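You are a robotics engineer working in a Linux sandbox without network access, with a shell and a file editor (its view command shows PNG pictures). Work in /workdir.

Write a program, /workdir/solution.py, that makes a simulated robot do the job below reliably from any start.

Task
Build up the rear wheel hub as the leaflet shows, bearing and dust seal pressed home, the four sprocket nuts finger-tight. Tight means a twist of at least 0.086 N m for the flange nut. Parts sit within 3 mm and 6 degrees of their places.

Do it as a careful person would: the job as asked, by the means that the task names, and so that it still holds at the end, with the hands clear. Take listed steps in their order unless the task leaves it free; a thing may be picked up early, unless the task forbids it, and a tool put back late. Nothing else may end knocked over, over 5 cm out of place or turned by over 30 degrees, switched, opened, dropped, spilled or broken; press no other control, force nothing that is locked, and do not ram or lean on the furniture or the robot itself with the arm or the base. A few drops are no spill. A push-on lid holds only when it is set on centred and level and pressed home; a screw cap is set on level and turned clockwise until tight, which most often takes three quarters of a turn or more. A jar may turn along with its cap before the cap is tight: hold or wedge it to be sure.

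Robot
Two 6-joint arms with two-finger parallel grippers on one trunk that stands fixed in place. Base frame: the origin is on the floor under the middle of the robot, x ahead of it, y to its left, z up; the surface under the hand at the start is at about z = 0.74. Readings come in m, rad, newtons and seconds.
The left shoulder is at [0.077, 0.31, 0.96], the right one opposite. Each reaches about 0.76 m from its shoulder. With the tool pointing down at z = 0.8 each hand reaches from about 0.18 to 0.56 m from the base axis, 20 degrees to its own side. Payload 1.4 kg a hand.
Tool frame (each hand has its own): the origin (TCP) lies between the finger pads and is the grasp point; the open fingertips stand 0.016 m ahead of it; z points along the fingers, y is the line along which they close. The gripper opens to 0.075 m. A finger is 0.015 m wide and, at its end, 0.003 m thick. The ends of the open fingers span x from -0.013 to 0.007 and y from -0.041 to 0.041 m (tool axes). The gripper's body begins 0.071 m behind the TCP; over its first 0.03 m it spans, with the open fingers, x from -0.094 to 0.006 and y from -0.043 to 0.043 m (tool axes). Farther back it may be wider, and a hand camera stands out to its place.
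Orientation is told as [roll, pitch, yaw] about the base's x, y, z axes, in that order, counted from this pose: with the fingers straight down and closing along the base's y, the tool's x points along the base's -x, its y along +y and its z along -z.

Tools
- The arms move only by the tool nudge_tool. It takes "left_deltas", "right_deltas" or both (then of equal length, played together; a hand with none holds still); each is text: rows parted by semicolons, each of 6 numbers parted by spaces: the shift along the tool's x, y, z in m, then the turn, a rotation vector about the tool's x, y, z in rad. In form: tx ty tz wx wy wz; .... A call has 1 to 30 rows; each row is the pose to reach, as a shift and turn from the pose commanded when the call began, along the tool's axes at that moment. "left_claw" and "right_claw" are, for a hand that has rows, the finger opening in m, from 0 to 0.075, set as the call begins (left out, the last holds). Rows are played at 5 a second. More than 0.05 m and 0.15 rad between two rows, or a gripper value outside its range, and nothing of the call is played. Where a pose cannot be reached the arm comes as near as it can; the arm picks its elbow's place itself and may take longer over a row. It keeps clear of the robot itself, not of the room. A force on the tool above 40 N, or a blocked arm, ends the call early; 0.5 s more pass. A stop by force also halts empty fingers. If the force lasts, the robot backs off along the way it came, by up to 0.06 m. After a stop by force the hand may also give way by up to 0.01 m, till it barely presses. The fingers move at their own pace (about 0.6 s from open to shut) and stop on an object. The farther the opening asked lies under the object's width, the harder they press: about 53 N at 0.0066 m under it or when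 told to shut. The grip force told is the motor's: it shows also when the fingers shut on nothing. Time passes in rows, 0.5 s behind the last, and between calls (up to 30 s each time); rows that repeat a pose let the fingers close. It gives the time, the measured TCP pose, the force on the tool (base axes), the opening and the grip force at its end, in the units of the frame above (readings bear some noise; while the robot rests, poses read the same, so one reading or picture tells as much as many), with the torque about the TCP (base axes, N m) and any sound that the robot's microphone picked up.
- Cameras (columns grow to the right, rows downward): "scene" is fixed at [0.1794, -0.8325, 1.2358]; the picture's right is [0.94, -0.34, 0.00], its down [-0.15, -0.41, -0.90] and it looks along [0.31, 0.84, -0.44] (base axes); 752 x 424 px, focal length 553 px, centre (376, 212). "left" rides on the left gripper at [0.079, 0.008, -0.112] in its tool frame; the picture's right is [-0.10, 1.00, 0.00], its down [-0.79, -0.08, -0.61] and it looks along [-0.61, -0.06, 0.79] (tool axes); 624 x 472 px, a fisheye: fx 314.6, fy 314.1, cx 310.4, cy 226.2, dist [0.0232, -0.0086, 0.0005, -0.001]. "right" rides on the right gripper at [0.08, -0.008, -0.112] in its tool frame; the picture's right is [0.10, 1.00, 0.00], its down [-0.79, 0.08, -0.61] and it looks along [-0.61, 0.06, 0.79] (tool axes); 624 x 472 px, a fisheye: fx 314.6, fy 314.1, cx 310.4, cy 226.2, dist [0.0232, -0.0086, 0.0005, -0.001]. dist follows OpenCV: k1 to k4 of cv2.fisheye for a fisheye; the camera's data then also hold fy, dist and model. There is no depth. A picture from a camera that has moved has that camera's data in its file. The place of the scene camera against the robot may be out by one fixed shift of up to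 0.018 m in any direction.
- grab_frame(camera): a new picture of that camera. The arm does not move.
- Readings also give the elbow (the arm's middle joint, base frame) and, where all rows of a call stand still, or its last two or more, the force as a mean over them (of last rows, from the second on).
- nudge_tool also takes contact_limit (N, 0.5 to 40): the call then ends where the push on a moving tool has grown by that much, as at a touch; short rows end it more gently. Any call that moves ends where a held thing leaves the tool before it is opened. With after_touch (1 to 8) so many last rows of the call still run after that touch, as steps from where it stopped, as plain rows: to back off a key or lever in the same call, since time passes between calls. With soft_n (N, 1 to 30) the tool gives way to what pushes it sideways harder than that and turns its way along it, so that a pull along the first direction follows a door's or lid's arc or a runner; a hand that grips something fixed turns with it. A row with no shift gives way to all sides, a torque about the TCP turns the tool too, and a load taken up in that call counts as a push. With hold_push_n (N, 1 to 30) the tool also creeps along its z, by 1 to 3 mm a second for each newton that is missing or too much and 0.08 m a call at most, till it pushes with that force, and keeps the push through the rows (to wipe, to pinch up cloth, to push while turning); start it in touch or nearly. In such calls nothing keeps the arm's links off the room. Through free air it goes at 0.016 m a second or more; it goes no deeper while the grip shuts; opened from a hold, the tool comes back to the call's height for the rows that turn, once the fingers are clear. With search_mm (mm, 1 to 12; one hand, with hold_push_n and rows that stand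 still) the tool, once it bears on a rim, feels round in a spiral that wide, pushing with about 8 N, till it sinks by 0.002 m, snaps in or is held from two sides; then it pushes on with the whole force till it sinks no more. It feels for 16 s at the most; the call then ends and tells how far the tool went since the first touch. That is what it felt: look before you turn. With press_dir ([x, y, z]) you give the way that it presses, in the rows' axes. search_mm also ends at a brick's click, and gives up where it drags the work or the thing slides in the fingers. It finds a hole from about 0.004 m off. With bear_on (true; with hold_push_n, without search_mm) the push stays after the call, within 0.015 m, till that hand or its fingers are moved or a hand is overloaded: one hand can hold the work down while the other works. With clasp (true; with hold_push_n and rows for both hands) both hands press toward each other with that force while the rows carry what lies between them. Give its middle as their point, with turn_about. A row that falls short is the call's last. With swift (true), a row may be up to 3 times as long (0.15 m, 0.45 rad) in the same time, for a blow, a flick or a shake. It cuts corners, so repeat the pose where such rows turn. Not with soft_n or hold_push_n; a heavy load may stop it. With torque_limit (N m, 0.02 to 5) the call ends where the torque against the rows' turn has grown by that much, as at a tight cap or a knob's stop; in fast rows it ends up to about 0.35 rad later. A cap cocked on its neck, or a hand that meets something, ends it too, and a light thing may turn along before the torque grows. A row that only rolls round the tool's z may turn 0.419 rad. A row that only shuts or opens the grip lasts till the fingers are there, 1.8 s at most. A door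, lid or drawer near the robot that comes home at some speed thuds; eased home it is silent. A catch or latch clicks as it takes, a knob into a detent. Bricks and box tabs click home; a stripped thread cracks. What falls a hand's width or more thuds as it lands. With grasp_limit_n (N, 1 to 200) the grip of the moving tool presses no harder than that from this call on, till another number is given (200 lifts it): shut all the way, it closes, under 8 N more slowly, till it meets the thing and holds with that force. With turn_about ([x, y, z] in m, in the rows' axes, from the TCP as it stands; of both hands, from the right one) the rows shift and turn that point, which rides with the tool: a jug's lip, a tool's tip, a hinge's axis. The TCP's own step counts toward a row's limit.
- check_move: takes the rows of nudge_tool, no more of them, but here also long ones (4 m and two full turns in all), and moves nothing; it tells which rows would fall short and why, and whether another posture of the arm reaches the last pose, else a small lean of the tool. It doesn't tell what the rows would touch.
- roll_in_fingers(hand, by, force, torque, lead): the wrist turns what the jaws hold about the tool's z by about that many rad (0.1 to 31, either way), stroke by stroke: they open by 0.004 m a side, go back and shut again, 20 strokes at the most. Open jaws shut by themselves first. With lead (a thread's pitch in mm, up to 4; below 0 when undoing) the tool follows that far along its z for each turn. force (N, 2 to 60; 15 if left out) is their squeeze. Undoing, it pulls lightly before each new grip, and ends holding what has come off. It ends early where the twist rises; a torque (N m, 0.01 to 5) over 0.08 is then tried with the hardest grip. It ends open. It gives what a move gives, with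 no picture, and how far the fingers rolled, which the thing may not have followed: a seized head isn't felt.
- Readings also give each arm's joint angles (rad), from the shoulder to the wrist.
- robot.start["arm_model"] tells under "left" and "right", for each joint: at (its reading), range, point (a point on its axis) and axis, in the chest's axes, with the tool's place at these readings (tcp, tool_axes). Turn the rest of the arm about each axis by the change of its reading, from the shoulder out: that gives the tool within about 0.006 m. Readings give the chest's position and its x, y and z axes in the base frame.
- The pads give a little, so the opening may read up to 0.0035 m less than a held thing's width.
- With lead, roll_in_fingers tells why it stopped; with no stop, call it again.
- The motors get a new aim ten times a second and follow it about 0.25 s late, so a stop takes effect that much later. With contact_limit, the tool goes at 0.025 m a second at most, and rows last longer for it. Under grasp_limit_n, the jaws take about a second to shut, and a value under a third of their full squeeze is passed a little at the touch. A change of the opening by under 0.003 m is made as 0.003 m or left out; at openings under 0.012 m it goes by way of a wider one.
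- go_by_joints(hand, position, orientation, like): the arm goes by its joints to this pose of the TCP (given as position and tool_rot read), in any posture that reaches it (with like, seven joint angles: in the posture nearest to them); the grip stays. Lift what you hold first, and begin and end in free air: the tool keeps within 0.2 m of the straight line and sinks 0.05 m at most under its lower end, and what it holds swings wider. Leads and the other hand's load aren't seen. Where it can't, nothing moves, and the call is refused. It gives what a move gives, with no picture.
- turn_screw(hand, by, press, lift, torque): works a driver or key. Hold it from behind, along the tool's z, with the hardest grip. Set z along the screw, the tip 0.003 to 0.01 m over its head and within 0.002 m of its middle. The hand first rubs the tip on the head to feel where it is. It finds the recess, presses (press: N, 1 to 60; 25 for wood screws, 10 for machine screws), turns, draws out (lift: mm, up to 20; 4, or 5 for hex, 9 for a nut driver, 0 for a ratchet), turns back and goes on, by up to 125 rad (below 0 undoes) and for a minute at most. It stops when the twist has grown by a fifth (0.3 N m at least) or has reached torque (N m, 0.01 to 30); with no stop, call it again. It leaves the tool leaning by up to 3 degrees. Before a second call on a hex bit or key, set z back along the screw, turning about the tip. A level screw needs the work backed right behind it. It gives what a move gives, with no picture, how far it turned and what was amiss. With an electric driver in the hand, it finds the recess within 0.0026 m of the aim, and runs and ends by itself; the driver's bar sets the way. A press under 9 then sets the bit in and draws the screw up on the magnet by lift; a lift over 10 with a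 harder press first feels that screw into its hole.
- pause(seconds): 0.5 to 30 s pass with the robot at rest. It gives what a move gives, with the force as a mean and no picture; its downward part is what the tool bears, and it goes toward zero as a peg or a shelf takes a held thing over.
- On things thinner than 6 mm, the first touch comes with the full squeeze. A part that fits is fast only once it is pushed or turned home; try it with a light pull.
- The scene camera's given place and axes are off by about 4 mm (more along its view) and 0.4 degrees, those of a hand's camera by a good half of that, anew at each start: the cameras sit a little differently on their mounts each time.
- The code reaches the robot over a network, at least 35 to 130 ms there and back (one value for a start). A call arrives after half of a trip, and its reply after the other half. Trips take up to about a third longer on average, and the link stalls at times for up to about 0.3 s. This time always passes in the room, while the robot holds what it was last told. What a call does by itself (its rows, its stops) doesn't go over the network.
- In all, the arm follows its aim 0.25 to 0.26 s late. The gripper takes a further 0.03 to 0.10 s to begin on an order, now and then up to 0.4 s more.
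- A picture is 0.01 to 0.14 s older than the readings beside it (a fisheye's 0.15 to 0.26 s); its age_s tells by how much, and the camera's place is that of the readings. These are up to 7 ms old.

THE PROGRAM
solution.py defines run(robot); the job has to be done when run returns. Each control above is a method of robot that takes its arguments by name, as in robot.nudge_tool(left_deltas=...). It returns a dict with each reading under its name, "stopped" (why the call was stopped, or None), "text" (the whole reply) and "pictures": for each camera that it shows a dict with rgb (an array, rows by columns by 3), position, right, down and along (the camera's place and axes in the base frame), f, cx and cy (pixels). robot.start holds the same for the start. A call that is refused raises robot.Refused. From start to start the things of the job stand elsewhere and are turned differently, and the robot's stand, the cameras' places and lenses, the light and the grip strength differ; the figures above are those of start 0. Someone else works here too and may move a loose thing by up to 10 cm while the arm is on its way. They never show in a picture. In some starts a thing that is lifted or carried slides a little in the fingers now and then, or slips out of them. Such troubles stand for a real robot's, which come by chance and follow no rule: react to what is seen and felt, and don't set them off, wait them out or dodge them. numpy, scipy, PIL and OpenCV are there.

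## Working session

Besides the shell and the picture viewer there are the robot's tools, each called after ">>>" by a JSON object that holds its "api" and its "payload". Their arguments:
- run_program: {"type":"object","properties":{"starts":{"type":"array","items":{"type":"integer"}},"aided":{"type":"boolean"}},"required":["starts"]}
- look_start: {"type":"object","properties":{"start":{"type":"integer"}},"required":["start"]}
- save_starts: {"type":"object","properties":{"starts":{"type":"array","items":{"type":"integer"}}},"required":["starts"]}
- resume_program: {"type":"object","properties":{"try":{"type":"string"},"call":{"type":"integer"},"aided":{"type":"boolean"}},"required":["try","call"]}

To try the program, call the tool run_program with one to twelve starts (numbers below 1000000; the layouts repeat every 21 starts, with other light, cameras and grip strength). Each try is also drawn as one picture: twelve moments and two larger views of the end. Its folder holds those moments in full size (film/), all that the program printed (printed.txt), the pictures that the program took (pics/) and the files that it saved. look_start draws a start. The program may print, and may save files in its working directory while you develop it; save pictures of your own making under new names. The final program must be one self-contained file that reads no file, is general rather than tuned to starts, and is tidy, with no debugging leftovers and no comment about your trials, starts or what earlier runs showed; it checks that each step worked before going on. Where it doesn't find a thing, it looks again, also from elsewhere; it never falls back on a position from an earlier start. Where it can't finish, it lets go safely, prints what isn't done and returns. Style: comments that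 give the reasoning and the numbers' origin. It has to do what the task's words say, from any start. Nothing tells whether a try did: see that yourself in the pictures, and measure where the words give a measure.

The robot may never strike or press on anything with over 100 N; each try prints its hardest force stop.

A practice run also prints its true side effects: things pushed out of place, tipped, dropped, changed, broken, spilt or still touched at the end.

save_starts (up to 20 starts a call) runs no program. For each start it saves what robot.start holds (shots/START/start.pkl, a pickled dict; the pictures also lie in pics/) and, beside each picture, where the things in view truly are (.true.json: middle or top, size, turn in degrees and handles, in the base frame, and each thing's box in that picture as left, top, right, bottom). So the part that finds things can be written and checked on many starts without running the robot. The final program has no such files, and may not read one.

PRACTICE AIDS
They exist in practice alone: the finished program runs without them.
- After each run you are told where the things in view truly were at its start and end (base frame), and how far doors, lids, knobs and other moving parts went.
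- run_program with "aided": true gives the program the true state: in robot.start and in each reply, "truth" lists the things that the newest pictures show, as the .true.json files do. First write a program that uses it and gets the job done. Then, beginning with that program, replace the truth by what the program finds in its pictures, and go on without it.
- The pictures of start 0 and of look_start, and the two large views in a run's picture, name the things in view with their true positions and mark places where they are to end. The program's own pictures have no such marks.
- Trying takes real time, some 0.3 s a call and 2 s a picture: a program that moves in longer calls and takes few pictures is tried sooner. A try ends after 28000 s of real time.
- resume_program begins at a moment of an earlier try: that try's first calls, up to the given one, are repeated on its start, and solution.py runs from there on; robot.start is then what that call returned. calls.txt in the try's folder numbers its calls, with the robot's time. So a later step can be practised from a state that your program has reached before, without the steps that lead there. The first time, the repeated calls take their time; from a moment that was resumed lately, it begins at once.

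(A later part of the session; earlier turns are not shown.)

```bash
cd /workdir; cat src/c_*.py src/d_*.py
```

```text
# ---------------------------------------------------------------- pictures and the fitting of shapes to them

SIGHT_STEPS = np.r_[np.arange(1.2, 20, 1.0), np.arange(20, 130, 2.0)] * MM


def camera_pose(picture):
    left, _, right = np.linalg.svd(np.c_[picture["right"], picture["down"], picture["along"]])
    return rigid(left @ right, picture["position"])


class Fit:
    """Where a shape was found, what the picture alone tells of that, and how well its edges matched."""

    def __init__(self, pose, weight, match, extent):
        self.pose, self.weight, self.match, self.extent = pose, weight, match, extent


class View:
    """A picture of a hand's fisheye camera, taken at the joint readings `joints`."""

    def __init__(self, picture, arm, joints, opening):
        self.rgb, self.arm, self.joints, self.opening = picture["rgb"], arm, joints, opening
        self.focal = np.array([picture["f"], picture["fy"]])
        self.centre = np.array([picture["cx"], picture["cy"]])
        self.bend = np.r_[np.asarray(picture["dist"])[::-1], 1]
        self.image = cv2.GaussianBlur(self.rgb.astype(np.float32), (0, 0), 0.6)
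        self.locate()

    def locate(self):
        """Takes up the arm's newest calibration."""
        self.tool = self.arm.true_pose(self.joints)
        self.camera = self.tool @ self.arm.mount()
        self.eye, self.to_camera = self.camera[:3, 3], inverse(self.camera)

    def grain(self):
        """The picture's gradients as complex numbers, squared so that they don't tell which side is the brighter."""
        blurred = cv2.GaussianBlur(self.image, (0, 0), 1.2)
        slope = (cv2.Sobel(blurred, -1, 1, 0) + 1j * cv2.Sobel(blurred, -1, 0, 1)) / 8
        slope = np.take_along_axis(slope, abs(slope).argmax(axis=2)[..., None], 2)[..., 0]
        return (slope ** 2 / (abs(slope) ** 2 + 4)).astype(np.complex64)

    def colours(self):
        """Masks of the materials. Tones are logarithms counted from the bench's wood, which cancels light and cast."""
        red, green, blue = np.moveaxis(np.log(self.image + 4), -1, 0)
        tone, warmth = np.dstack([red - green, blue - green, green]), (red - blue) * (green > 3.5)
        red, blue, light = np.moveaxis(tone - np.median(tone[warmth >= 0.75 * np.percentile(warmth, 85)], axis=0), -1, 0)
        plain = (blue - red > 0.22) & (red > -0.45)
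        return {"wood": (abs(red) < 0.07) & (abs(blue) < 0.09), "plain": plain,
                "black": plain & (light < -0.25), "grey": plain & (light > -0.45),
                "brass": (blue < -0.1) & (blue + red < -0.15) & (red > -0.3), "red": red > 0.35, "green": red < -0.45}

    def past_hand(self):
        """A mask of the pixels that show something else than the hand and the lens's dark corners."""
        rows, columns = self.rgb.shape[:2]
        pixels = np.stack(np.meshgrid(np.arange(4, columns, 8), np.arange(4, rows, 8)), -1)
        blind = self.behind_hand(self.eye + self.rays(pixels.reshape(-1, 2))).reshape(pixels.shape[:2])
        blind |= length((pixels - self.centre) / self.focal) > 1.05
        return cv2.resize(cv2.dilate(np.uint8(blind), np.ones((3, 3))), (columns, rows), interpolation=cv2.INTER_NEAREST) == 0

    def project(self, points):
        points = apply(self.to_camera, points)
        aside = length(points[..., :2]) + 1e-12
        angle = np.arctan2(aside, points[..., 2])
        scale = angle * np.polyval(self.bend, np.minimum(angle, 1.5) ** 2) / aside
        return points[..., :2] * scale[..., None] * self.focal + self.centre

    def rays(self, pixels):
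        flat = (pixels - self.centre) / self.focal
        angle = bent = length(flat) + 1e-12
        for _ in range(4):
            angle = bent / np.polyval(self.bend, angle ** 2)
        rays = np.concatenate([flat * (np.sin(angle) / bent)[..., None], np.cos(angle)[..., None]], -1)
        return rays @ self.camera[:3, :3].T

    def in_frame(self, pixels, margin=5):
        return np.all((pixels > margin) & (pixels < np.array(self.rgb.shape[1::-1]) - 1 - margin), axis=-1)

    def hidden(self, points, things):
        """Which points lie behind any of the (shape, pose) pairs."""
        toward = self.eye - points
        sight = points[:, None] + (toward / length(toward)[:, None])[:, None] * SIGHT_STEPS[:, None]
        hidden = np.zeros(len(points), bool)
        for shape, pose in things:
            hidden |= shape.contains(apply(inverse(pose), sight)).any(axis=1)
        return hidden

    def behind_hand(self, points):
        toward = self.eye - points
        # The hand lies between 0.06 and 0.2 m from its camera.
        ranges = np.minimum(np.arange(0.06, 0.2, 1.5 * MM), length(toward)[:, None] - MM)
        sight = self.eye - (toward / length(toward)[:, None])[:, None] * ranges[..., None]
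        return hand(self.opening).contains(apply(inverse(self.tool), sight)).any(axis=1)

    def seen_edges(self, shape, pose, others, past_hand=True):
        """The shape's edges, in its own frame, that nothing hides."""
        edges = shape.outline(apply(inverse(pose), self.eye))
        edges = edges[self.in_frame(self.project(apply(pose, edges[:, :3])))]
        points = apply(pose, edges[:, :3])
        hidden = self.hidden(points, [(shape, pose), *others])
        return edges[~(hidden | self.behind_hand(points))] if past_hand else edges[~hidden]

    def trace(self, edges, pose):
        """Points, pixels, the unit normals there and the pixels that each point stands for."""
        points = apply(pose, edges[:, :3])
        pixels = self.project(points)
        along = self.project(points + edges[:, 3:] @ pose[:3, :3].T * 0.1) - pixels
        extent = length(along) + 1e-9
        return points, pixels, along[:, ::-1] * [-1, 1] / extent[:, None], extent * 10

    def nearest_edges(self, pixels, normals, reach):
        """How far along each normal the likeliest step in colour lies, and its contrast."""
        steps = np.arange(-reach - 1, reach + 1.01, 0.5)
        colours = 0
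        for aside in (-1, 0, 1):
            spots = (pixels + aside * normals[:, ::-1] * [-1, 1])[:, None] + normals[:, None] * steps[:, None]
            colours = colours + cv2.remap(self.image, spots.astype(np.float32), None, cv2.INTER_CUBIC) / 3
        slope = length(colours[:, 2:] - colours[:, :-2])
        before, here, after, steps = slope[:, :-2], slope[:, 1:-1], slope[:, 2:], steps[2:-2]
        merit = np.where((here >= before) & (here > after), np.sqrt(here) * np.exp(-(steps / reach) ** 2), 0)
        best = np.arange(len(merit)), merit.argmax(axis=1)
        peak = 0.25 * (before[best] - after[best]) / np.minimum(before[best] - 2 * here[best] + after[best], -1e-6)
        brightness = colours[:, 2:-2][best].mean(axis=1)
        return steps[best[1]] + np.clip(peak, -0.5, 0.5), (merit[best] > 0) * here[best] / (3 + 0.03 * brightness)

    def fit(self, shape, guess, doubt, others=(), reach=4, past_hand=True):
        """Moves the shape from `guess` (standard deviations `doubt`) until its edges lie on the picture's."""
        pose, prior = guess, np.diag(1 / doubt ** 2)
        reaches = [r for r in (12, 9, 7, 5, 4, 3) if r <= reach] + [2.5, 2, 2, 1.5, 1.5]
        for count, reach in enumerate(reaches):
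            if count in (0, len(reaches) - 3):
                edges = self.seen_edges(shape, pose, others, past_hand)
            if len(edges) < 8:
                return Fit(guess, np.zeros((6, 6)), 0.0, 0.0)
            points, pixels, normals, extent = self.trace(edges, pose)
            miss, contrast = self.nearest_edges(pixels, normals, reach)
            slopes = np.stack([((self.project(points + 1e-5 * axis) - pixels) * normals).sum(1) for axis in np.eye(3)], 1) / 1e-5
            jacobian = np.c_[slopes, np.cross(points - pose[:3, 3], slopes)]
            # An edge is good to a quarter of a pixel over stretches of 15 pixels: about one unit of weight a pixel.
            weights = extent * np.minimum(contrast, 1) / (1 + (miss / (0.3 * reach)) ** 2) * min(1, (2 / reach) ** 2)
            weight, pull = jacobian.T @ (jacobian * weights[:, None]), jacobian.T @ (weights * miss)
            # Blur and chamfers blunt a part's apparent size by some 0.15 mm, and so the range that follows from it.
            ray = np.r_[pose[:3, 3] - self.eye, 0, 0, 0] * 0.15 * MM / shape.radius
            keep = np.eye(6) - np.outer(weight @ ray, ray) / (1 + ray @ weight @ ray)
            weight, pull = keep @ weight, keep @ pull
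            pose = moved(pose, np.linalg.solve(weight + prior, pull - prior @ offset(guess, pose)))
        hits = np.minimum(contrast, 1) * np.exp(-(miss / 0.8) ** 2)
        return Fit(pose, weight, np.average(hits, weights=extent), extent.sum())

    def slide(self, shape, pose, radius, others=(), past_hand=True):
        """The pose swung about the camera, by up to `radius` pixels, to where its edges match best."""
        edges = self.seen_edges(shape, pose, others, past_hand)
        if len(edges) < 8:
            return pose
        points, pixels, normals, extent = self.trace(edges, pose)
        field, score = np.pad(self.grain, radius), 0
        for (u, v), normal, size in zip(np.round(pixels).astype(int), normals, extent):
            score = score + size * (field[v:v + 2 * radius + 1, u:u + 2 * radius + 1] * complex(normal[0], -normal[1]) ** 2).real
        best = np.array(np.unravel_index(score.argmax(), score.shape)[::-1]) - radius
        ray = points.mean(axis=0) - self.eye
        slopes = [self.project(self.eye + ray + 1e-5 * np.cross(axis, ray)) - self.project(self.eye + ray) for axis in np.eye(3)]
        swing = np.linalg.pinv(np.transpose(slopes) / 1e-5, rcond=1e-3) @ best
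        return shift(*self.eye) @ turn(*swing) @ shift(*-self.eye) @ pose

    def seek(self, shape, guess, pixels, yaws, ranges=(1,), others=()):
        """The best fit within so many pixels of a poor guess, from starts at these further turns and shares of its range."""
        starts = [shift(*(guess[:3, 3] - self.eye) * (share - 1)) @ guess @ turn(z=yaw) for share in ranges for yaw in yaws]
        fits = [self.fit(shape, self.slide(shape, start, pixels, others), spread(20, 20, 4, 6), others, reach=9) for start in starts]
        return self.fit(shape, max(fits, key=lambda fit: fit.match).pose, spread(20, 20, 4, 6), others)


# ---------------------------------------------------------------- the arms

SHOULDERS = {"left": np.array([0.06, 0.3, 0.96]), "right": np.array([0.06, -0.3, 0.96])}
# From the arm's model: shoulder offset, upper arm, forearm (across, along), wrist, and the TCP
# along and beside the roll axis.
SHOULDER, UPPER, FORE, WRIST, REACH, ASIDE = 0.02, 0.264, (0.06, 0.245), 0.074, 0.1663, 0.044
FORE_LENGTH, FORE_ANGLE = np.hypot(*FORE), np.arctan2(*FORE)
# The elbow stays bent by 0.36 rad: nearer the stretch, the joints' friction reads as a force that stops the arm.
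LIMITS = np.array([[-1.7, -0.6, FORE_ANGLE + 0.36, -1.5, -1.2, -2.0], [1.7, 1.9, 2.6, 1.5, 1.2, 2.0]])
STIFFNESS = np.array([80.0, 80.0, 80.0, 10.0, 10.0, 10.0])
# What may be amiss with an arm, as standard deviations: the zero of each joint, the sag of
# three joints, the place and the tilt of its foot, and the camera's seat (shift, turn).
ERROR_SIZES = np.r_[np.array([1.5, 1.5, 1.5, 4, 2, 4, 0.4, 0.4, 0.6]) * DEG, [12 * MM] * 3, [0.7 * DEG] * 2,
                    np.array([1.5, 1.5, 3.5]) * MM, [0.25 * DEG] * 3]


def forward(joints):
    """The TCP's pose, from the shoulder, for one set of joint angles or a stack of them."""
    swing, upper, elbow, pitch, side, roll = np.moveaxis(joints, -1, 0)
    fore, wrist = upper + elbow - FORE_ANGLE, upper + elbow + pitch
    out = SHOULDER + UPPER * np.sin(upper) + FORE_LENGTH * np.sin(fore) + WRIST * np.sin(wrist)
    up = UPPER * np.cos(upper) + FORE_LENGTH * np.cos(fore) + WRIST * np.cos(wrist)
    axes = (Rotation.from_euler("ZYX", np.stack([swing, wrist, side], -1)) * Rotation.from_rotvec(roll[..., None] * UP)).as_matrix()
    pose = np.zeros(axes.shape[:-2] + (4, 4))
    pose[..., :3, :3], pose[..., 3, 3] = axes, 1
    pose[..., :3, 3] = np.stack([out * np.cos(swing), out * np.sin(swing), up], -1) + axes @ [ASIDE, 0, REACH]
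    return pose


def backward(pose):
    """The joint angles, elbow up, for a pose from the shoulder; a stretched arm if it is too far."""
    x, z = pose[..., :3, 0], pose[..., :3, 2]
    wrist = pose[..., :3, 3] - ASIDE * x - REACH * z
    swing = heading(wrist)
    ahead = np.stack([np.cos(swing), np.sin(swing), 0 * swing], -1)
    slope = np.arctan2(dot(z, ahead), z[..., 2]) % (2 * np.pi)
    out, up = dot(wrist, ahead) - SHOULDER - WRIST * np.sin(slope), wrist[..., 2] - WRIST * np.cos(slope)
    bend = np.arccos(np.clip((out ** 2 + up ** 2 - UPPER ** 2 - FORE_LENGTH ** 2) / (2 * UPPER * FORE_LENGTH), -1, 1))
    upper = np.arctan2(out, up) - np.arctan2(FORE_LENGTH * np.sin(bend), UPPER + FORE_LENGTH * np.cos(bend))
    level = np.cos(slope)[..., None] * ahead - np.sin(slope)[..., None] * UP
    side, roll = np.arcsin(dot(z, np.cross(ahead, UP))), np.arctan2(dot(np.cross(level, x), z), dot(level, x))
    return np.stack([swing, upper, bend + FORE_ANGLE, slope - upper - bend - FORE_ANGLE, side, roll], -1)


def joint_errors(joints, errors):
    """What the joints truly have over their readings: their zeros, and a sag with the links' weight."""
    upper, fore, wrist = np.moveaxis(np.sin(np.cumsum(joints[..., 1:4], -1) - [0, FORE_ANGLE, 0]), -1, 0)
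    elbow, none = fore + 0.4 * wrist, 0 * wrist
    return errors[:6] + np.stack([none, errors[6] * (1.5 * upper + elbow), errors[7] * elbow, errors[8] * wrist, none, none], -1)


def jacobian(joints):
    return offset(forward(joints), forward(joints + 1e-5 * np.eye(6))).T / 1e-5


class Arm:
    """One arm with its camera. Poses are true ones; joint angles are as the motors read them."""

    def __init__(self, robot, side, readings):
        self.robot, self.side, self.readings = robot, side, readings
        self.errors = np.zeros(len(ERROR_SIZES))
        self.given_mount = inverse(self.read_pose()) @ camera_pose(robot.start["pictures"][side])
        self.aim, self.adrift, self.snapped = self.joints(), True, False

    # -- what the arm reads, and where it truly is

    def read_pose(self):
        axes = Rotation.from_euler("xyz", self.readings[self.side + "_tool_rot"]).as_matrix() @ DOWNWARD
        return rigid(axes, self.readings[self.side + "_position"])

    def joints(self, read=None):
        return backward(shift(*-SHOULDERS[self.side]) @ (self.read_pose() if read is None else read))

    def opening(self):
        return self.readings[self.side + "_grip_width"]

    def foot(self, errors):
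        return shift(*SHOULDERS[self.side] + errors[9:12]) @ turn(*errors[12:14])

    def mount(self, errors=None):
        errors = self.errors if errors is None else errors
        return self.given_mount @ shift(*errors[14:17]) @ turn(*errors[17:20])

    def true_pose(self, joints, errors=None):
        errors = self.errors if errors is None else errors
        return self.foot(errors) @ forward(joints + joint_errors(joints, errors))

    def pose(self):
        return self.true_pose(self.joints())

    def solve(self, pose):
        true = backward(inverse(self.foot(self.errors)) @ pose)
        return true - joint_errors(true - self.errors[:6], self.errors)

    def slack(self, pose):
        """How many radians the tightest joint has to spare at this pose; below 0 it is out of reach."""
        joints = self.solve(pose)
        # The elbow has to stay bent both as it is read and as it truly is.
        least = LIMITS[0] + [0, 0, max(-self.errors[2], 0), 0, 0, 0]
        return np.minimum(joints - least, LIMITS[1] - joints).min(axis=-1)

    # -- moving

    def play(self, path, claw=None, **options):
        """Commands a list of joint angles, one a row. Returns why the call stopped early, if it did."""
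        for first in range(0, len(path), 30):
            rows = np.array(path[first:first + 30])
            steps = offset(np.eye(4), inverse(forward(self.aim)) @ forward(rows))
            options[self.side + "_deltas"] = "; ".join(" ".join(f"{value:.5f}" for value in step) for step in steps)
            if claw is not None:
                options[self.side + "_claw"] = float(np.clip(claw, 0, 0.075))
            reply = self.robot.nudge_tool(**options)
            self.readings.update(reply)
            self.snapped |= "snap" in reply["text"]
            self.adrift |= bool(reply["stopped"]) or "out of reach" in reply["text"]
            self.aim = self.joints() if "the measured one" in reply["text"] else rows[-1]
            if reply["stopped"]:
                return reply["stopped"]
        return None

    def anchor(self):
        """Rows count from the commanded pose, which is unsure after a stop. In free air, this sets it anew."""
        pose, joints = shift(*SHOULDERS[self.side]) @ forward(self.aim), self.readings[self.side + "_joint angles"]
        angles = Rotation.from_matrix(pose[:3, :3] @ DOWNWARD).as_euler("xyz")
        self.readings.update(self.robot.go_by_joints(hand=self.side, position=pose[:3, 3].tolist(), orientation=angles.tolist(), like=list(joints)))
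        self.adrift = False

    def rows_to(self, joints, pace=35 * MM, start=None):
        """Even steps of the joints, short enough for the limits of a row (0.05 m, 0.15 rad)."""
        start = self.aim if start is None else start
        for count in itertools.count(1):
            path = np.linspace(start, joints, count + 1)
            poses = forward(path)
            steps = offset(poses[:-1], poses[1:])
            if length(steps[:, :3]).max() <= pace and length(steps[:, 3:]).max() <= 0.14:
                return list(path[1:])

    def look(self):
        picture = self.robot.grab_frame(camera=self.side)["pictures"][self.side]
        return View(picture, self, self.joints(camera_pose(picture) @ inverse(self.given_mount)), self.opening())


class Calibration:
    """Finds both arms' errors from pictures of their own fingers and of parts that stand on the bench."""

    def __init__(self, arms):
        self.arms, self.sightings, self.finger_sightings, self.landmarks = arms, [], [], {}

    @staticmethod
    def whitener(fit, floor):
        """Scales a pose's residual to unit variance; `floor` is what the model itself leaves unexplained."""
        return np.linalg.inv(np.linalg.cholesky(np.linalg.inv(fit.weight + np.diag(1 / spread(300, 300, 90, 90) ** 2)) + np.diag(floor ** 2)))

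    def add(self, view, fit, part):
        self.landmarks.setdefault(part, np.r_[fit.pose[:2, 3], yaw_of(fit.pose)])
        self.sightings.append((view.arm, view.joints, view.to_camera @ fit.pose, self.whitener(fit, spread(0.7, 0.7, 0.15, 0.15)), part))

    def add_fingers(self, view):
        shape = fingers(view.opening)
        fit = view.fit(shape, view.slide(shape, view.tool, 12, past_hand=False), spread(4, 4, 0.3, 0.3), reach=5, past_hand=False)
        if fit.match > 0.6:
            self.finger_sightings.append((view.arm, view.tool, view.to_camera @ fit.pose, self.whitener(fit, spread(0.1, 0.1, 0.05, 0.05))))

    def residuals(self, values):
        count = len(ERROR_SIZES)
        poses = {part: upright((x, y, TABLE), yaw) for part, (x, y, yaw) in zip(self.landmarks, values[len(self.arms) * count:].reshape(-1, 3))}
        blocks = []
        for index, arm in enumerate(self.arms):
            errors = values[index * count:(index + 1) * count]
            mount = arm.mount(errors)
            blocks += [white @ offset(tool, tool @ mount @ seen) for who, tool, seen, white in self.finger_sightings if who is arm]
            own = [sighting[1:] for sighting in self.sightings if sighting[0] is arm]
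            if own:
                joints, seen, white, parts = zip(*own)
                miss = offset(np.array([poses[part] for part in parts]), arm.true_pose(np.array(joints), errors) @ mount @ np.array(seen))
                miss[:, 5] = wrapped(miss[:, 5], np.pi / 2)
                blocks += list(np.einsum("nij,nj->ni", white, miss))
        return np.array(blocks)

    def solve(self):
        values = np.concatenate([arm.errors for arm in self.arms] + list(self.landmarks.values()))
        prior = np.r_[np.tile(1 / ERROR_SIZES ** 2, len(self.arms)), np.zeros(3 * len(self.landmarks))]
        for count in range(4):
            miss = self.residuals(values)
            slopes = np.stack([(self.residuals(values + step) - miss).ravel() for step in 1e-6 * np.eye(len(values))], 1) / 1e-6
            # Once the estimate is near, a sighting that disagrees with the rest counts for less.
            weights = np.repeat(1 / (1 + (miss ** 2).sum(axis=1) / 25 * (count > 0)), 6)
            values = values - np.linalg.solve(slopes.T @ (slopes * weights[:, None]) + np.diag(prior + 1),
                                              slopes.T @ (weights * miss.ravel()) + prior * values)
        for arm in self.arms:
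            arm.errors, values = np.split(values, [len(ERROR_SIZES)])
        for part, (x, y, yaw) in zip(list(self.landmarks), values.reshape(-1, 3)):
            self.landmarks[part], part.pose = np.array([x, y, yaw]), upright((x, y, TABLE), yaw)
        return (miss ** 2).sum(axis=1)
```

```bash
cd /workdir; cat src/e_*.py src/f_*.py
```

```text
# ---------------------------------------------------------------- the kinds of parts

ALL_TURNS = np.array([turn(z=yaw) for yaw in np.arange(24) * 15 * DEG])
LEANS = tuple(np.arange(14) * 0.07)       # at 0.91 rad the camera comes down to the bench
TIPS = 16 * MM                   # from the TCP to the fingertips


def round_grips(radius, z, width, angles, at=0):
    """Grips (x, y, height of the fingertips, yaw, width) that close along a radius of a circle about (at, 0)."""
    return [(at + radius * np.cos(a), radius * np.sin(a), z, a + side * np.pi / 2, width) for a in angles for side in (-1, 1)]


class Kind:
    """A sort of part. It looks alike in `turns` places round its axis (0: in all), and `discs` (x, y, radius, top) cover it."""

    def __init__(self, name, shape, colour, grips, count=1, turns=0, discs=None, rough=(), weight=0.3, rest=0, squeeze=200):
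        self.name, self.shape, self.colour, self.count, self.turns = name, shape, colour, count, turns
        self.grips, self.rough, self.weight, self.rest, self.squeeze = grips, list(rough), weight, rest * MM, squeeze
        self.discs = np.array(discs or [(0, 0, shape.radius / MM, shape.height / MM)]) * MM
        self.radius = (length(self.discs[:, :2]) + self.discs[:, 2]).max()
        self.hull = np.vstack([arc(radius, z, at=(x, y))[::3, :3] * MM for x, y, radius, top in self.discs / MM for z in (0, top)])

    def yaws(self):
        """The turns to start a fit from: so close that the part's rim moves by 7 mm from one to the next."""
        return np.arange(0, 2 * np.pi / self.turns - 0.01, min(7 * MM / self.radius, 20 * DEG)) if self.turns else [0.0]

    def likenesses(self):
        """The turns that leave the part as it is."""
        return ALL_TURNS[::len(ALL_TURNS) // self.turns if self.turns else 1]

    def doubt(self, across):
        """How far a part that stands on the bench may be from where it is thought to be; the rack may tilt its sprocket."""
        return spread(across, 3, 3, 6) if self.rest else spread(across, 1.5, 0.4, 8)

    @functools.cache
    def grasps(self, leans, rough):
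        """The tool's poses in the part's frame, with the width, the lean and a cost for each."""
        grasps = []
        for (x, y, z, yaw, width, *cost), lean in itertools.product(self.grips + self.rough * rough, leans):
            # The more the fingers lean, the more it is their front corner, 6 mm off the axis, that grips and that is lowest.
            corner = 5.4 * np.sin(lean)
            tips = tool_pose(np.array([x, y, z + (6 - corner) * np.sin(lean)]) * MM, yaw, lean)
            grasps.append((tips @ shift(x=-corner * MM, z=-TIPS), width * MM, lean, lean + sum(cost)))
        return [np.array(column) for column in zip(*grasps)]


ROUND, HALF_ROUND, QUARTERS = np.arange(36) * 10 * DEG, np.arange(18) * 10 * DEG, np.arange(4) * 90 * DEG
# The hub is drawn along by its wall, clear of the ribs and above the flange.
HUBS = Kind("hub", HUB, "grey", round_grips(58.4, 54, 4.2, np.add.outer(QUARTERS, np.arange(25, 66, 10) * DEG).ravel()),
            turns=4, discs=[(0, 0, 72, 50.3), (0, 0, 60.5, 62)], weight=0)
CARRIERS = Kind("carrier", CARRIER, "grey", round_grips(0, 27, 51.6, QUARTERS[:2]), turns=4,
                discs=[(0, 0, 58, 24), (0, 0, 49, 41)], weight=4.7)
# The sprocket is wider than the fingers open, so they take it between bore and rim. It lies on a rack.
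SPROCKETS = Kind("sprocket", SPROCKET, "black", round_grips(49.7, 1, 47, ROUND), turns=4, discs=[(0, 0, 74, 6)], weight=6.2, rest=9)
# A damper is taken across one lobe, lightly, since it squashes. Where that is out of reach it is taken askew, or
# at worst from corner to corner, which mostly just spins it round.
DAMPERS = Kind("damper", DAMPER, "black", round_grips(40, 15, 30.6, (-0.41, 0.41), -POCKET), count=4, turns=1, squeeze=15,
               discs=[(1, 17.5, 21, 22), (1, -17.5, 21, 22)],
               rough=[(x, y, 12, yaw + skew, width, 0.1) for x, y, _, yaw, width in round_grips(40, 0, 31, (-0.5, -0.3, 0.3, 0.5), -POCKET)
                      for skew in (-0.15, 0, 0.15)]
               + [(-7.5, side * 10.3, 12, side * 67 * DEG + yaw, 58, 0.8) for side in (-1, 1) for yaw in QUARTERS[1::2]])
BEARINGS = Kind("bearing", BEARING, "red", round_grips(0, 5.5, 36.6, HALF_ROUND))
# The seal is soft; held by its wall it stays round.
SEALS = Kind("seal", SEAL, "green", round_grips(16, 2.5, 8, ROUND), squeeze=12)
TUBES = Kind("tube", TUBE, "black", round_grips(0, 21, 18.9, HALF_ROUND))
COLLARS = Kind("collar", COLLAR, "plain", round_grips(0, 12, 22.4, HALF_ROUND))
NUTS = Kind("nut", NUT, "brass", round_grips(0, 4.5, 13, np.arange(3) * np.pi / 3), count=4, turns=6)
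# Large parts come first, so that no small one is made out in a piece of a large one.
KINDS = [HUBS, CARRIERS, SPROCKETS, DAMPERS, BEARINGS, SEALS, TUBES, COLLARS, NUTS]


class Part:
    def __init__(self, kind, pose):
        self.kind, self.shape, self.pose, self.level, self.fitted = kind, kind.shape, pose, TABLE, False

    def discs(self):
        """Rows of x, y, radius and the height of the top, on the bench."""
        tops = apply(self.pose, self.kind.discs[:, [0, 1, 3]])
        return np.c_[tops[:, :2], self.kind.discs[:, 2], tops[:, 2]]



# ---------------------------------------------------------------- the bench and what lies on it

CELL = 2.5 * MM
GRID = np.stack(np.meshgrid(np.arange(0.2, 0.96, CELL), np.arange(-0.7, 0.7, CELL), indexing="ij"), -1)
SURE, DOUBTFUL = 0.6, 0.4         # shares of a shape's edges that match: on bare wood about 0.2 do


def disc(radius):
    return cv2.getStructuringElement(cv2.MORPH_ELLIPSE, (2 * round(radius / CELL) + 1,) * 2)


def lookup(chart, points):
    cells = np.clip(np.round((points[..., :2] - GRID[0, 0]) / CELL).astype(int), 0, np.array(chart.shape) - 1)
    return chart[cells[..., 0], cells[..., 1]]


def largest_patch(mask):
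    """The convex hull of a mask's largest patch."""
    count, patches, sizes, _ = cv2.connectedComponentsWithStats(mask)
    hull = np.zeros_like(mask)
    if count > 1:
        cv2.fillConvexPoly(hull, cv2.convexHull(cv2.findNonZero(np.uint8(patches == 1 + sizes[1:, -1].argmax()))), 1)
    return hull


def stencil(kind, yaw):
    """Weights that count the cells under a part for it and those just round it against it."""
    half = round(kind.radius / CELL) + 5
    inside = np.zeros((2 * half + 1,) * 2, np.uint8)
    corners = np.round(apply(turn(z=yaw), kind.hull)[:, 1::-1] / CELL * 16).astype(np.int32) + 16 * half
    cv2.fillConvexPoly(inside, cv2.convexHull(corners), 1, shift=4)
    inside, around = cv2.erode(inside, disc(CELL)), cv2.dilate(inside, disc(4 * CELL)) - inside
    return inside / inside.sum() - 0.7 * around / around.sum()


class Bench:
    def __init__(self):
        self.parts = []
        self.hints = []                              # places where something was seen that may be a missing part
        # How far each cell lies inside the bench's free top. Until that is seen, it is taken to be what both hands reach.
        self.margin = np.min((0.24, 0.35) - abs(GRID - (0.54, 0)), axis=-1)
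        # The leaflet's ends in y and its foot as a polynomial in y. Until it is seen, it is taken to be near and wide.
        self.leaflet = -1.0, 1.0, [0.0, 0.62]

    def all(self, kind):
        return [part for part in self.parts if part.kind is kind]

    def missing(self):
        return [kind for kind in KINDS if len(self.all(kind)) < kind.count]

    def around(self, pose, *but):
        """The parts, as (shape, pose), that are near enough to hide something at this pose."""
        return [(part.shape, part.pose) for part in self.parts
                if part not in but and length(part.pose[:2, 3] - pose[:2, 3]) < part.kind.radius + 0.1]

    def votes(self, views, colour, z, farthest):
        """For each cell at height z: how many views show it in this colour, and how many show it at all."""
        shown, seen = np.zeros((2, *GRID.shape[:2]), np.float32)
        for view in views:
            unexplained = np.uint8(view.past_hand)
            for part in self.parts:
                cv2.fillConvexPoly(unexplained, cv2.convexHull(np.int32(np.round(view.project(apply(part.pose, part.kind.hull))))), 0)
            unexplained = cv2.erode(unexplained, np.ones((7, 7)))
            pixels = np.float32(view.project(np.dstack([GRID, np.full(GRID.shape[:2], z)])))
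            near = length(GRID - view.eye[:2]) < farthest
            shown += near * cv2.remap(unexplained * view.colours[colour], pixels, None, cv2.INTER_NEAREST)
            seen += near * cv2.remap(unexplained, pixels, None, cv2.INTER_NEAREST)
        return shown, seen

    def best_views(self, views, kind, pose, *but):
        """The views that show most of a part at this pose, the best first."""
        whole, shown = [], []
        for view in views:
            if view.in_frame(view.project(pose[:3, 3])):
                extents = [view.trace(edges, pose)[3].sum() for edges in (
                    view.seen_edges(kind.shape, pose, self.around(pose, *but)), view.seen_edges(kind.shape, pose, (), past_hand=False))]
                if extents[0] > 0.6 * extents[1]:
                    shown.append((extents[0], view))
        return [view for _, view in sorted(shown, key=lambda pair: -pair[0])]

    def refine(self, view, shape, guess, doubt, pixels, *but, yaws=(0,), reach=5):
        """The best fit of a shape within so many pixels of `guess`, from a start at each of these further turns."""
        others, fits = self.around(guess, *but), []
        for yaw in yaws:
            start = guess @ turn(z=yaw)
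            # The slide gives a direction; the range is that which departs least from the guess, above all in height.
            ray = view.slide(shape, start, pixels, others)[:3, 3] - view.eye
            weighted = ray / doubt[:3] ** 2
            start = rigid(start[:3, :3], view.eye + ray * (weighted @ (guess[:3, 3] - view.eye)) / (weighted @ ray))
            fits.append(view.fit(shape, start, doubt, others, reach))
        return max(fits, key=lambda fit: fit.match)

    def patches(self, views, kind):
        """Where a patch of this kind's colour and size stands out, as (score, pose), the likeliest first."""
        level = TABLE + kind.rest
        shown, seen = self.votes(views, kind.colour, level + kind.shape.height / 2, 0.45)
        # Floor and leaflet are grey and black too: along their borders nothing stands out.
        share = np.where(self.margin > 0, shown / (seen + 0.3), kind.colour in ("plain", "grey", "black"))
        yaws = kind.yaws()[::2] if kind.turns == 1 else [0.0]
        scores = np.array([cv2.filter2D(share, -1, stencil(kind, yaw)) for yaw in yaws])
        scores *= (self.margin > 0) & (self.gaps(GRID) > 0.5 * kind.discs[0, 2])
        while scores.max() > 0.28:
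            index, *cell = np.unravel_index(scores.argmax(), scores.shape)
            yield scores.max(), upright((*GRID[tuple(cell)], level), yaws[index])
            scores *= length(GRID - GRID[tuple(cell)]) > max(kind.radius, 0.02)

    def search(self, views):
        """Adds the missing parts that these views show."""
        self.hints = []
        for kind in self.missing():
            yaws = np.add.outer([0, np.pi], [-0.2, 0, 0.2]).ravel() if kind.turns == 1 else kind.yaws()
            for score, guess in itertools.islice(self.patches(views, kind), 6 if kind.radius > 0.03 else 20):
                fits = [self.refine(view, kind.shape, guess, kind.doubt(8), 12, yaws=yaws) for view in self.best_views(views, kind, guess)[:2]]
                best = max(fits, key=lambda fit: fit.match, default=None)
                if best and best.match > SURE and self.gaps(best.pose[:2, 3]) > 0.5 * kind.discs[0, 2]:
                    self.parts.append(Part(kind, best.pose))
                elif lookup(self.margin, guess[:2, 3]) > 0.015:
                    self.hints.append((score, kind, guess[:2, 3]))
                if kind not in self.missing():
                    break

    def resight(self, view, part, pixels):
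        """Takes a loose part's place from this view. Returns how well it matched there."""
        guess = part.pose if part.kind.rest else levelled(part.pose, part.level)
        fit = self.refine(view, part.shape, guess, part.kind.doubt(0.4 * pixels), pixels, part)
        if fit.match > DOUBTFUL:
            part.pose = fit.pose if part.kind.rest else levelled(fit.pose, fit.pose[2, 3])
        LOG("sight", part, view, fit.match, guess)
        return fit.match

    def lose(self, part):
        self.parts.remove(part)
        self.hints.append((2.0, part.kind, part.pose[:2, 3]))

    def review(self, view, *but):
        """Checks the loose parts near the hand, and strikes out those that are no longer where they were."""
        for part in [part for part in self.parts if not part.fitted and part not in but]:
            if length(part.pose[:2, 3] - view.tool[:2, 3]) < 0.1 + part.kind.radius and self.best_views([view], part.kind, part.pose, part):
                if self.resight(view, part, 12) < DOUBTFUL - 0.07:
                    self.lose(part)

    def discs(self, *but):
        return np.vstack([np.zeros((0, 4))] + [part.discs() for part in self.parts if part not in but])

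    def gaps(self, places, *but):
        """How far these places lie from the nearest part."""
        return functools.reduce(np.minimum, (length(places[..., :2] - (x, y)) - radius for x, y, radius, _ in self.discs(*but)), 1.0)

    def chart(self, views):
        """Finds the bench's top from where the views show wood, and on it the leaflet from where they show paper."""
        wood, seen = self.votes(views, "wood", TABLE, 0.6)
        paper, _ = self.votes(views, "grey", TABLE, 0.6)
        top = largest_patch(cv2.erode(np.uint8(wood > 0.6 * seen), disc(CELL)))
        paper = top * (paper > 0.5 * seen) * (wood < 0.15 * seen)
        for operation, radius in ((cv2.MORPH_CLOSE, 0.005), (cv2.MORPH_OPEN, 0.015), (cv2.MORPH_CLOSE, 0.04)):
            paper = cv2.morphologyEx(paper, operation, disc(radius))
        paper = largest_patch(paper)
        if paper.any():
            # Of the leaning leaflet only the foot is seen where it is.
            columns = np.flatnonzero(paper.any(axis=0))
            x, y = GRID[paper.argmax(axis=0)[columns], columns].T
            foot = np.polyfit(y[len(y) // 5:-len(y) // 5], x[len(y) // 5:-len(y) // 5], 1)
            ends = y[x < np.polyval(foot, y) + 0.03]
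            self.leaflet = ends.min(), ends.max(), foot
        self.margin = np.minimum(cv2.distanceTransform(top, cv2.DIST_L2, 5) * CELL,
                                 self.off_leaflet(np.dstack([GRID, np.full(top.shape, TABLE)])))

    def off_leaflet(self, points):
        """How far points are from the leaflet. It leans back by some 30 degrees; 24 are allowed for."""
        right, left, foot = self.leaflet
        x, y, z = np.moveaxis(points, -1, 0)
        return np.maximum(np.maximum(right - y, y - left), 0.91 * (np.polyval(foot, y) + 0.45 * (z - TABLE) - x)) - 4 * MM

    def clearance(self, points, *but):
        """For each set of points: how near it comes to the leaflet or a part."""
        least = self.off_leaflet(points).min(axis=-1)
        for x, y, radius, top in self.discs(*but):
            least = np.minimum(least, np.maximum(length(points[..., :2] - (x, y)) - radius, points[..., 2] - top).min(axis=-1))
        return least

    def skyline(self):
        """The height of the highest part; that of the hub, if it is yet to be found."""
        return max(TABLE + HUB.height, self.discs()[:, 3].max(initial=0))


# ---------------------------------------------------------------- a hand at work

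GAP = 14 * MM                    # how much wider than a part the fingers stand when they go down over it
SHUT = 13 * MM                   # an opening at which the fingers hide little and don't yet count as a grip
# Points on the fingers (which move out by half the opening), and on rail, wrist and camera, in the tool's frame.
FINGER_POINTS = np.array([(x, side * thick, 16 - rise) for side in (-1, 1) for rise, thick in ((0, 3), (6, 4), (13, 5.5), (25, 7.5), (45, 15.5))
                          for x in np.linspace(6, -6.5 - 0.88 * rise, 3 + (rise > 20))]) * MM
BODY_POINTS = np.array([*itertools.product((6, -25, -60, -94), (-48, -16, 16, 48), (-36,)), *itertools.product((-94,), (-45, 45), (-100,)),
                        (-80, 0, -170), (-80, 0, -240), *itertools.product((75, 97), (-16, 16), (-110, -132))]) * MM


class Setback(Exception):
    """A step didn't go as planned. It can be tried again."""


class Hand(Arm):
    def __init__(self, robot, side, readings, bench):
        super().__init__(robot, side, readings)
        self.bench = bench
        self.part, self.grip, self.width = None, None, 0.0     # what it holds, its pose in the tool's frame, the opening
        # What the joints' friction leaves an arrival short by, where the last one was, and how many there were in a row.
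        self.trim, self.arrival, self.arrivals = np.zeros(6), np.eye(4), 0

    # -- what can be reached, and how easily

    def range(self, places):
        return length(places[..., :2] - self.foot(self.errors)[:2, 3])

    def outline(self, opening):
        """Points on the hand, and on what it holds, in the tool's frame; also for a list of openings."""
        points = np.vstack([FINGER_POINTS, BODY_POINTS] + ([apply(self.grip, self.part.kind.hull)] if self.part else []))
        outward = np.zeros_like(points)
        outward[:len(FINGER_POINTS), 1] = np.sign(FINGER_POINTS[:, 1]) / 2
        return points + np.multiply.outer(opening, outward)

    def clearance(self, poses, opening, *but):
        camera = apply(poses, BODY_POINTS)[..., 2].min(axis=-1) - TABLE
        return np.minimum(self.bench.clearance(apply(poses, self.outline(opening)), *but), camera)

    def effort(self, poses, opening, lift, *but):
        """A cost for each of the tool's poses, in radians of lean; infinite if it, or `lift` above it, can't be had."""
        slack = np.minimum(self.slack(poses), self.slack(shift(z=lift) @ poses))
        room = np.zeros(slack.shape)
        room[slack > 0] = self.clearance(poses[slack > 0], np.broadcast_to(opening, slack.shape)[slack > 0], *but)
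        cost = abs(self.solve(poses)[..., 4:]) @ (0.15, 0.05) + 1.5 * np.maximum(0.2 - slack, 0) + 40 * np.maximum(12 * MM - room, 0)
        return np.where(room > 2 * MM, cost, np.inf)

    def within_reach(self, pose):
        """The pose, drawn back toward the shoulder as far as need be."""
        out = (pose[:3, 3] - SHOULDERS[self.side]) * [1, 1, 0]
        poses = np.array([shift(*-out / length(out) * back) @ pose for back in np.arange(0, 0.1, 2 * MM)])
        return poses[np.minimum(self.slack(poses), 0).argmax()]

    def vantages(self, point, distances, swings, rolls=(0,)):
        """The free poses from which the camera sees a point above the fingers, the least contorted first."""
        ahead, poses, costs = heading(point - SHOULDERS[self.side]), [], []
        for distance, swing, roll, lean in itertools.product(distances, swings, rolls, np.arange(-0.1, 0.9, 0.1)):
            axes = tool_pose((0, 0, 0), ahead + swing, lean) @ turn(z=roll)
            poses.append(shift(*point - apply(axes, self.given_mount[:3, 3] + distance * np.array([-0.35, 0, 0.94]))) @ axes)
            costs.append(abs(lean) + 0.4 * abs(swing))
        poses = np.array(poses)[np.argsort(costs)]
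        high = poses[:, 2, 3] > self.bench.skyline() + 0.05
        return poses[high & (self.slack(poses) > 0.05) & (self.clearance(poses, 0.075) > 0.03)]

    # -- moving

    def give(self, joints, force, point=(0, 0, 0)):
        """How far past their place the soft joints have to be aimed to exert this force at a point of the tool."""
        lever = forward(joints)[:3, :3] @ point
        return jacobian(joints).T @ np.r_[force, np.cross(lever, force)] / STIFFNESS

    def aim_for(self, pose):
        joints = self.solve(moved(pose, self.trim))
        return joints + (self.give(joints, self.part.kind.weight * UP, self.grip[:3, 3]) if self.part else 0)

    def move(self, path, claw=None, **options):
        stop = self.play(path, claw, **options)
        if self.part and abs(self.opening() - self.width) > 5 * MM:
            raise Setback(f"the {self.part.kind.name} slipped out of the fingers")
        if stop:
            raise Setback(stop)

    def through(self, aims, pace):
        path = []
        for aim in aims:
            path += self.rows_to(aim, pace, path[-1] if path else None)
        return path

    def climb(self, pose, height):
        """Poses that lead straight up from this one until hand and load are above `height`."""
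        rise = height - apply(pose, self.outline(self.opening()))[:, 2].min()
        return [pose] + [self.within_reach(shift(z=z) @ pose) for z in np.linspace(0, rise, int(np.ceil(max(rise, 0) / 0.02)) + 1)[1:]]

    def rise(self, height=None):
        poses = self.climb(self.pose(), height or self.bench.skyline() + 0.02)[1:]
        if poses:
            self.move(self.through(map(self.aim_for, poses), 0.02))
        if self.adrift:
            self.anchor()

    def travel(self, pose, claw=None, rest=1):
        """Goes up, across and down to a pose, high enough to clear everything on the way."""
        opening = max(self.opening(), claw or 0)
        for height in self.bench.skyline() + np.array([0.02, 0.04, 0.07, 0.11]):
            down = self.climb(pose, height)[::-1]
            across = self.rows_to(self.solve(down[0]), 0.015, self.solve(self.climb(self.pose(), height)[-1]))
            if self.clearance(self.true_pose(np.array(across)), opening).min() > 0.012:
                break
        else:
            raise Setback("no clear way for the hand")
        self.rise(height)
        path = self.through(map(self.aim_for, down[:1] + down), 0.025 if self.part else 0.035)
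        self.move(path + path[-1:] * rest, claw)

    def arrive(self, pose):
        """Comes to a pose with every joint turning its usual way, so that friction stops it equally short each time."""
        joints, aim = self.solve(pose), self.aim_for(pose)
        axes, drop = turn(z=joints[0])[:3, :3], 12 * MM
        run = joints - self.solve(moved(pose, np.r_[axes @ (-drop * abs(pose[:2, 2] @ axes[:2, 0]), 0, drop), axes @ (2 * DEG, 0, 0)]))
        run[5] = run[5] if abs(run[5]) > 0.015 else 0.02
        self.move(self.rows_to(aim - run, 0.02) + [aim - run * left for left in (1, 0.65, 0.35, 0.15, 0, 0)])
        LOG("arrive", self, pose)
        # Each arrival also has a chance error of about 1 mm, so the trim is a mean over those at one place.
        self.arrivals = self.arrivals + 1 if length(offset(self.arrival, pose)[:3]) < 0.06 else 1
        self.arrival, bound = pose, spread(6, 8, 1.5, 1.5)
        self.trim = np.clip(self.trim + offset(self.pose(), pose) / min(self.arrivals + 0.4, 3.5), -bound, bound)

    def creep(self, *poses, pace=3 * MM):
        """Moves slowly through these poses, and keeps whatever push the arm has."""
        lead = self.aim - self.joints()
        path = self.through([self.solve(pose) + lead for pose in poses], pace)
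        self.move(path + path[-1:])

    def bear(self, newtons):
        """Pushes down with this force, beside the weight of what is held."""
        joints = self.joints()
        path = self.rows_to(joints + self.give(joints, -newtons * UP), 0.015)
        return self.play(path + path[-1:] * 2)

    def look_at(self, point, distances=(0.26, 0.3, 0.35, 0.42)):
        for distance in distances:
            poses = self.vantages(np.array(point), [distance], (0, -0.4, 0.4, -0.8, 0.8))
            if len(poses):
                self.travel(poses[0], None if self.part else SHUT, rest=4)
                return self.look()
        raise Setback("no pose to look from")

    def park(self):
        pose = tool_pose((0.25, 0.42 * np.sign(SHOULDERS[self.side][1]), 0.97), 0)
        if length(self.pose()[:3, 3] - pose[:3, 3]) > 0.05:
            self.travel(pose)

    # -- taking and letting go

    def sight(self, part, pixels):
        view = self.look()
        if self.bench.resight(view, part, pixels) < DOUBTFUL:
            self.bench.lose(part)
            raise Setback(f"the {part.kind.name} isn't where it was")
        return view

    def take(self, part, grasp, width):
        """Grips a part, with the tool at `grasp` in its frame. Each look, from nearer, corrects the next move."""
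        def above(lift):
            return shift(z=lift) @ part.pose @ grasp

        name, claw = part.kind.name, min(width + GAP, 0.075)
        depth = part.shape.height - apply(grasp, (0, 0, TIPS))[2]
        hover = self.within_reach(above(max(depth + 0.03, 0.05)))
        self.travel(hover, claw, rest=0)
        self.arrive(hover)
        self.bench.review(self.sight(part, 20), part)
        if part.level == TABLE and np.isinf(self.effort(above(0)[None], claw, 0.02, part)[0]):
            raise Setback(f"the {name} has to be taken another way")
        self.arrive(self.within_reach(above(depth + 9 * MM)))
        self.sight(part, 8)
        for tolerance in np.array([1.2, 1.5, 2, 3]) * MM:
            self.arrive(above(0))
            miss = offset(self.sight(part, 4).tool, above(0))
            LOG("miss", miss)
            if length(miss[:2]) < 1.3 * tolerance and abs(miss[2]) < tolerance:
                break
        else:
            raise Setback(f"the fingers don't get round the {name}")
        stop = self.play([self.aim] * 7, 0, grasp_limit_n=part.kind.squeeze)
        # The pads give by up to 3.5 mm, and rubber by more.
        if stop or not -6.5 * MM < self.opening() - width < 3 * MM:
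            raise Setback(f"the grip on the {name} is {self.opening() / MM:.1f} mm wide")
        view = self.look()
        fit = view.fit(part.shape, part.pose, spread(2, 0.7, 0.2 + 200 * part.kind.radius ** 2, 5), self.bench.around(part.pose, part), reach=5)
        self.bench.parts.remove(part)
        self.part, self.grip, self.width = part, inverse(view.tool) @ fit.pose, self.opening()
        LOG("grip", self, view, fit, grasp)

    def let_go(self, pose):
        """Opens the fingers a little; the part is then taken to be at `pose`."""
        part, self.part = self.part, None
        part.pose = pose
        self.bench.parts.append(part)
        self.move([self.aim] * 4, max(self.width + 0.01, 0.015), grasp_limit_n=200)
        return part

    def carry_over(self, goal):
        """Carries the held part to above a goal, and looks."""
        pose = self.climb(goal @ inverse(self.grip), self.bench.skyline() + 0.012)[-1]
        self.travel(pose, rest=0)
        self.arrive(pose)
        return self.look()

    def see_held(self, view, *near):
        """Takes the part's pose in the fingers from a view: it may have slid."""
        kind, guess = self.part.kind, view.tool @ self.grip
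        # One picture tells little of a small part's range and tilt, so these are let be unless the part has clearly shifted.
        doubt = spread(0.3, 0.3, 0.2 + 300 * kind.radius ** 2, 2)
        fit = view.fit(kind.shape, guess, doubt, near, reach=4)
        if fit.match < SURE + 0.05:
            shifted = view.fit(kind.shape, view.slide(kind.shape, guess, 16, near), doubt * [1, 1, 1, 3, 3, 2], near, reach=7)
            fit = shifted if shifted.match > fit.match + 0.12 else fit
        self.grip = inverse(view.tool) @ fit.pose
        LOG("held", self, view, fit, guess)
        return fit

    def set_down(self, goal):
        """Stands the held part on the bench."""
        self.see_held(self.carry_over(goal))
        self.arrive(shift(z=6 * MM) @ goal @ inverse(self.grip))
        self.creep(shift(z=-2 * MM) @ goal @ inverse(self.grip))
        self.bear(0.5)
        self.let_go(levelled(self.pose() @ self.grip, TABLE)).level = TABLE
        self.rise()
```

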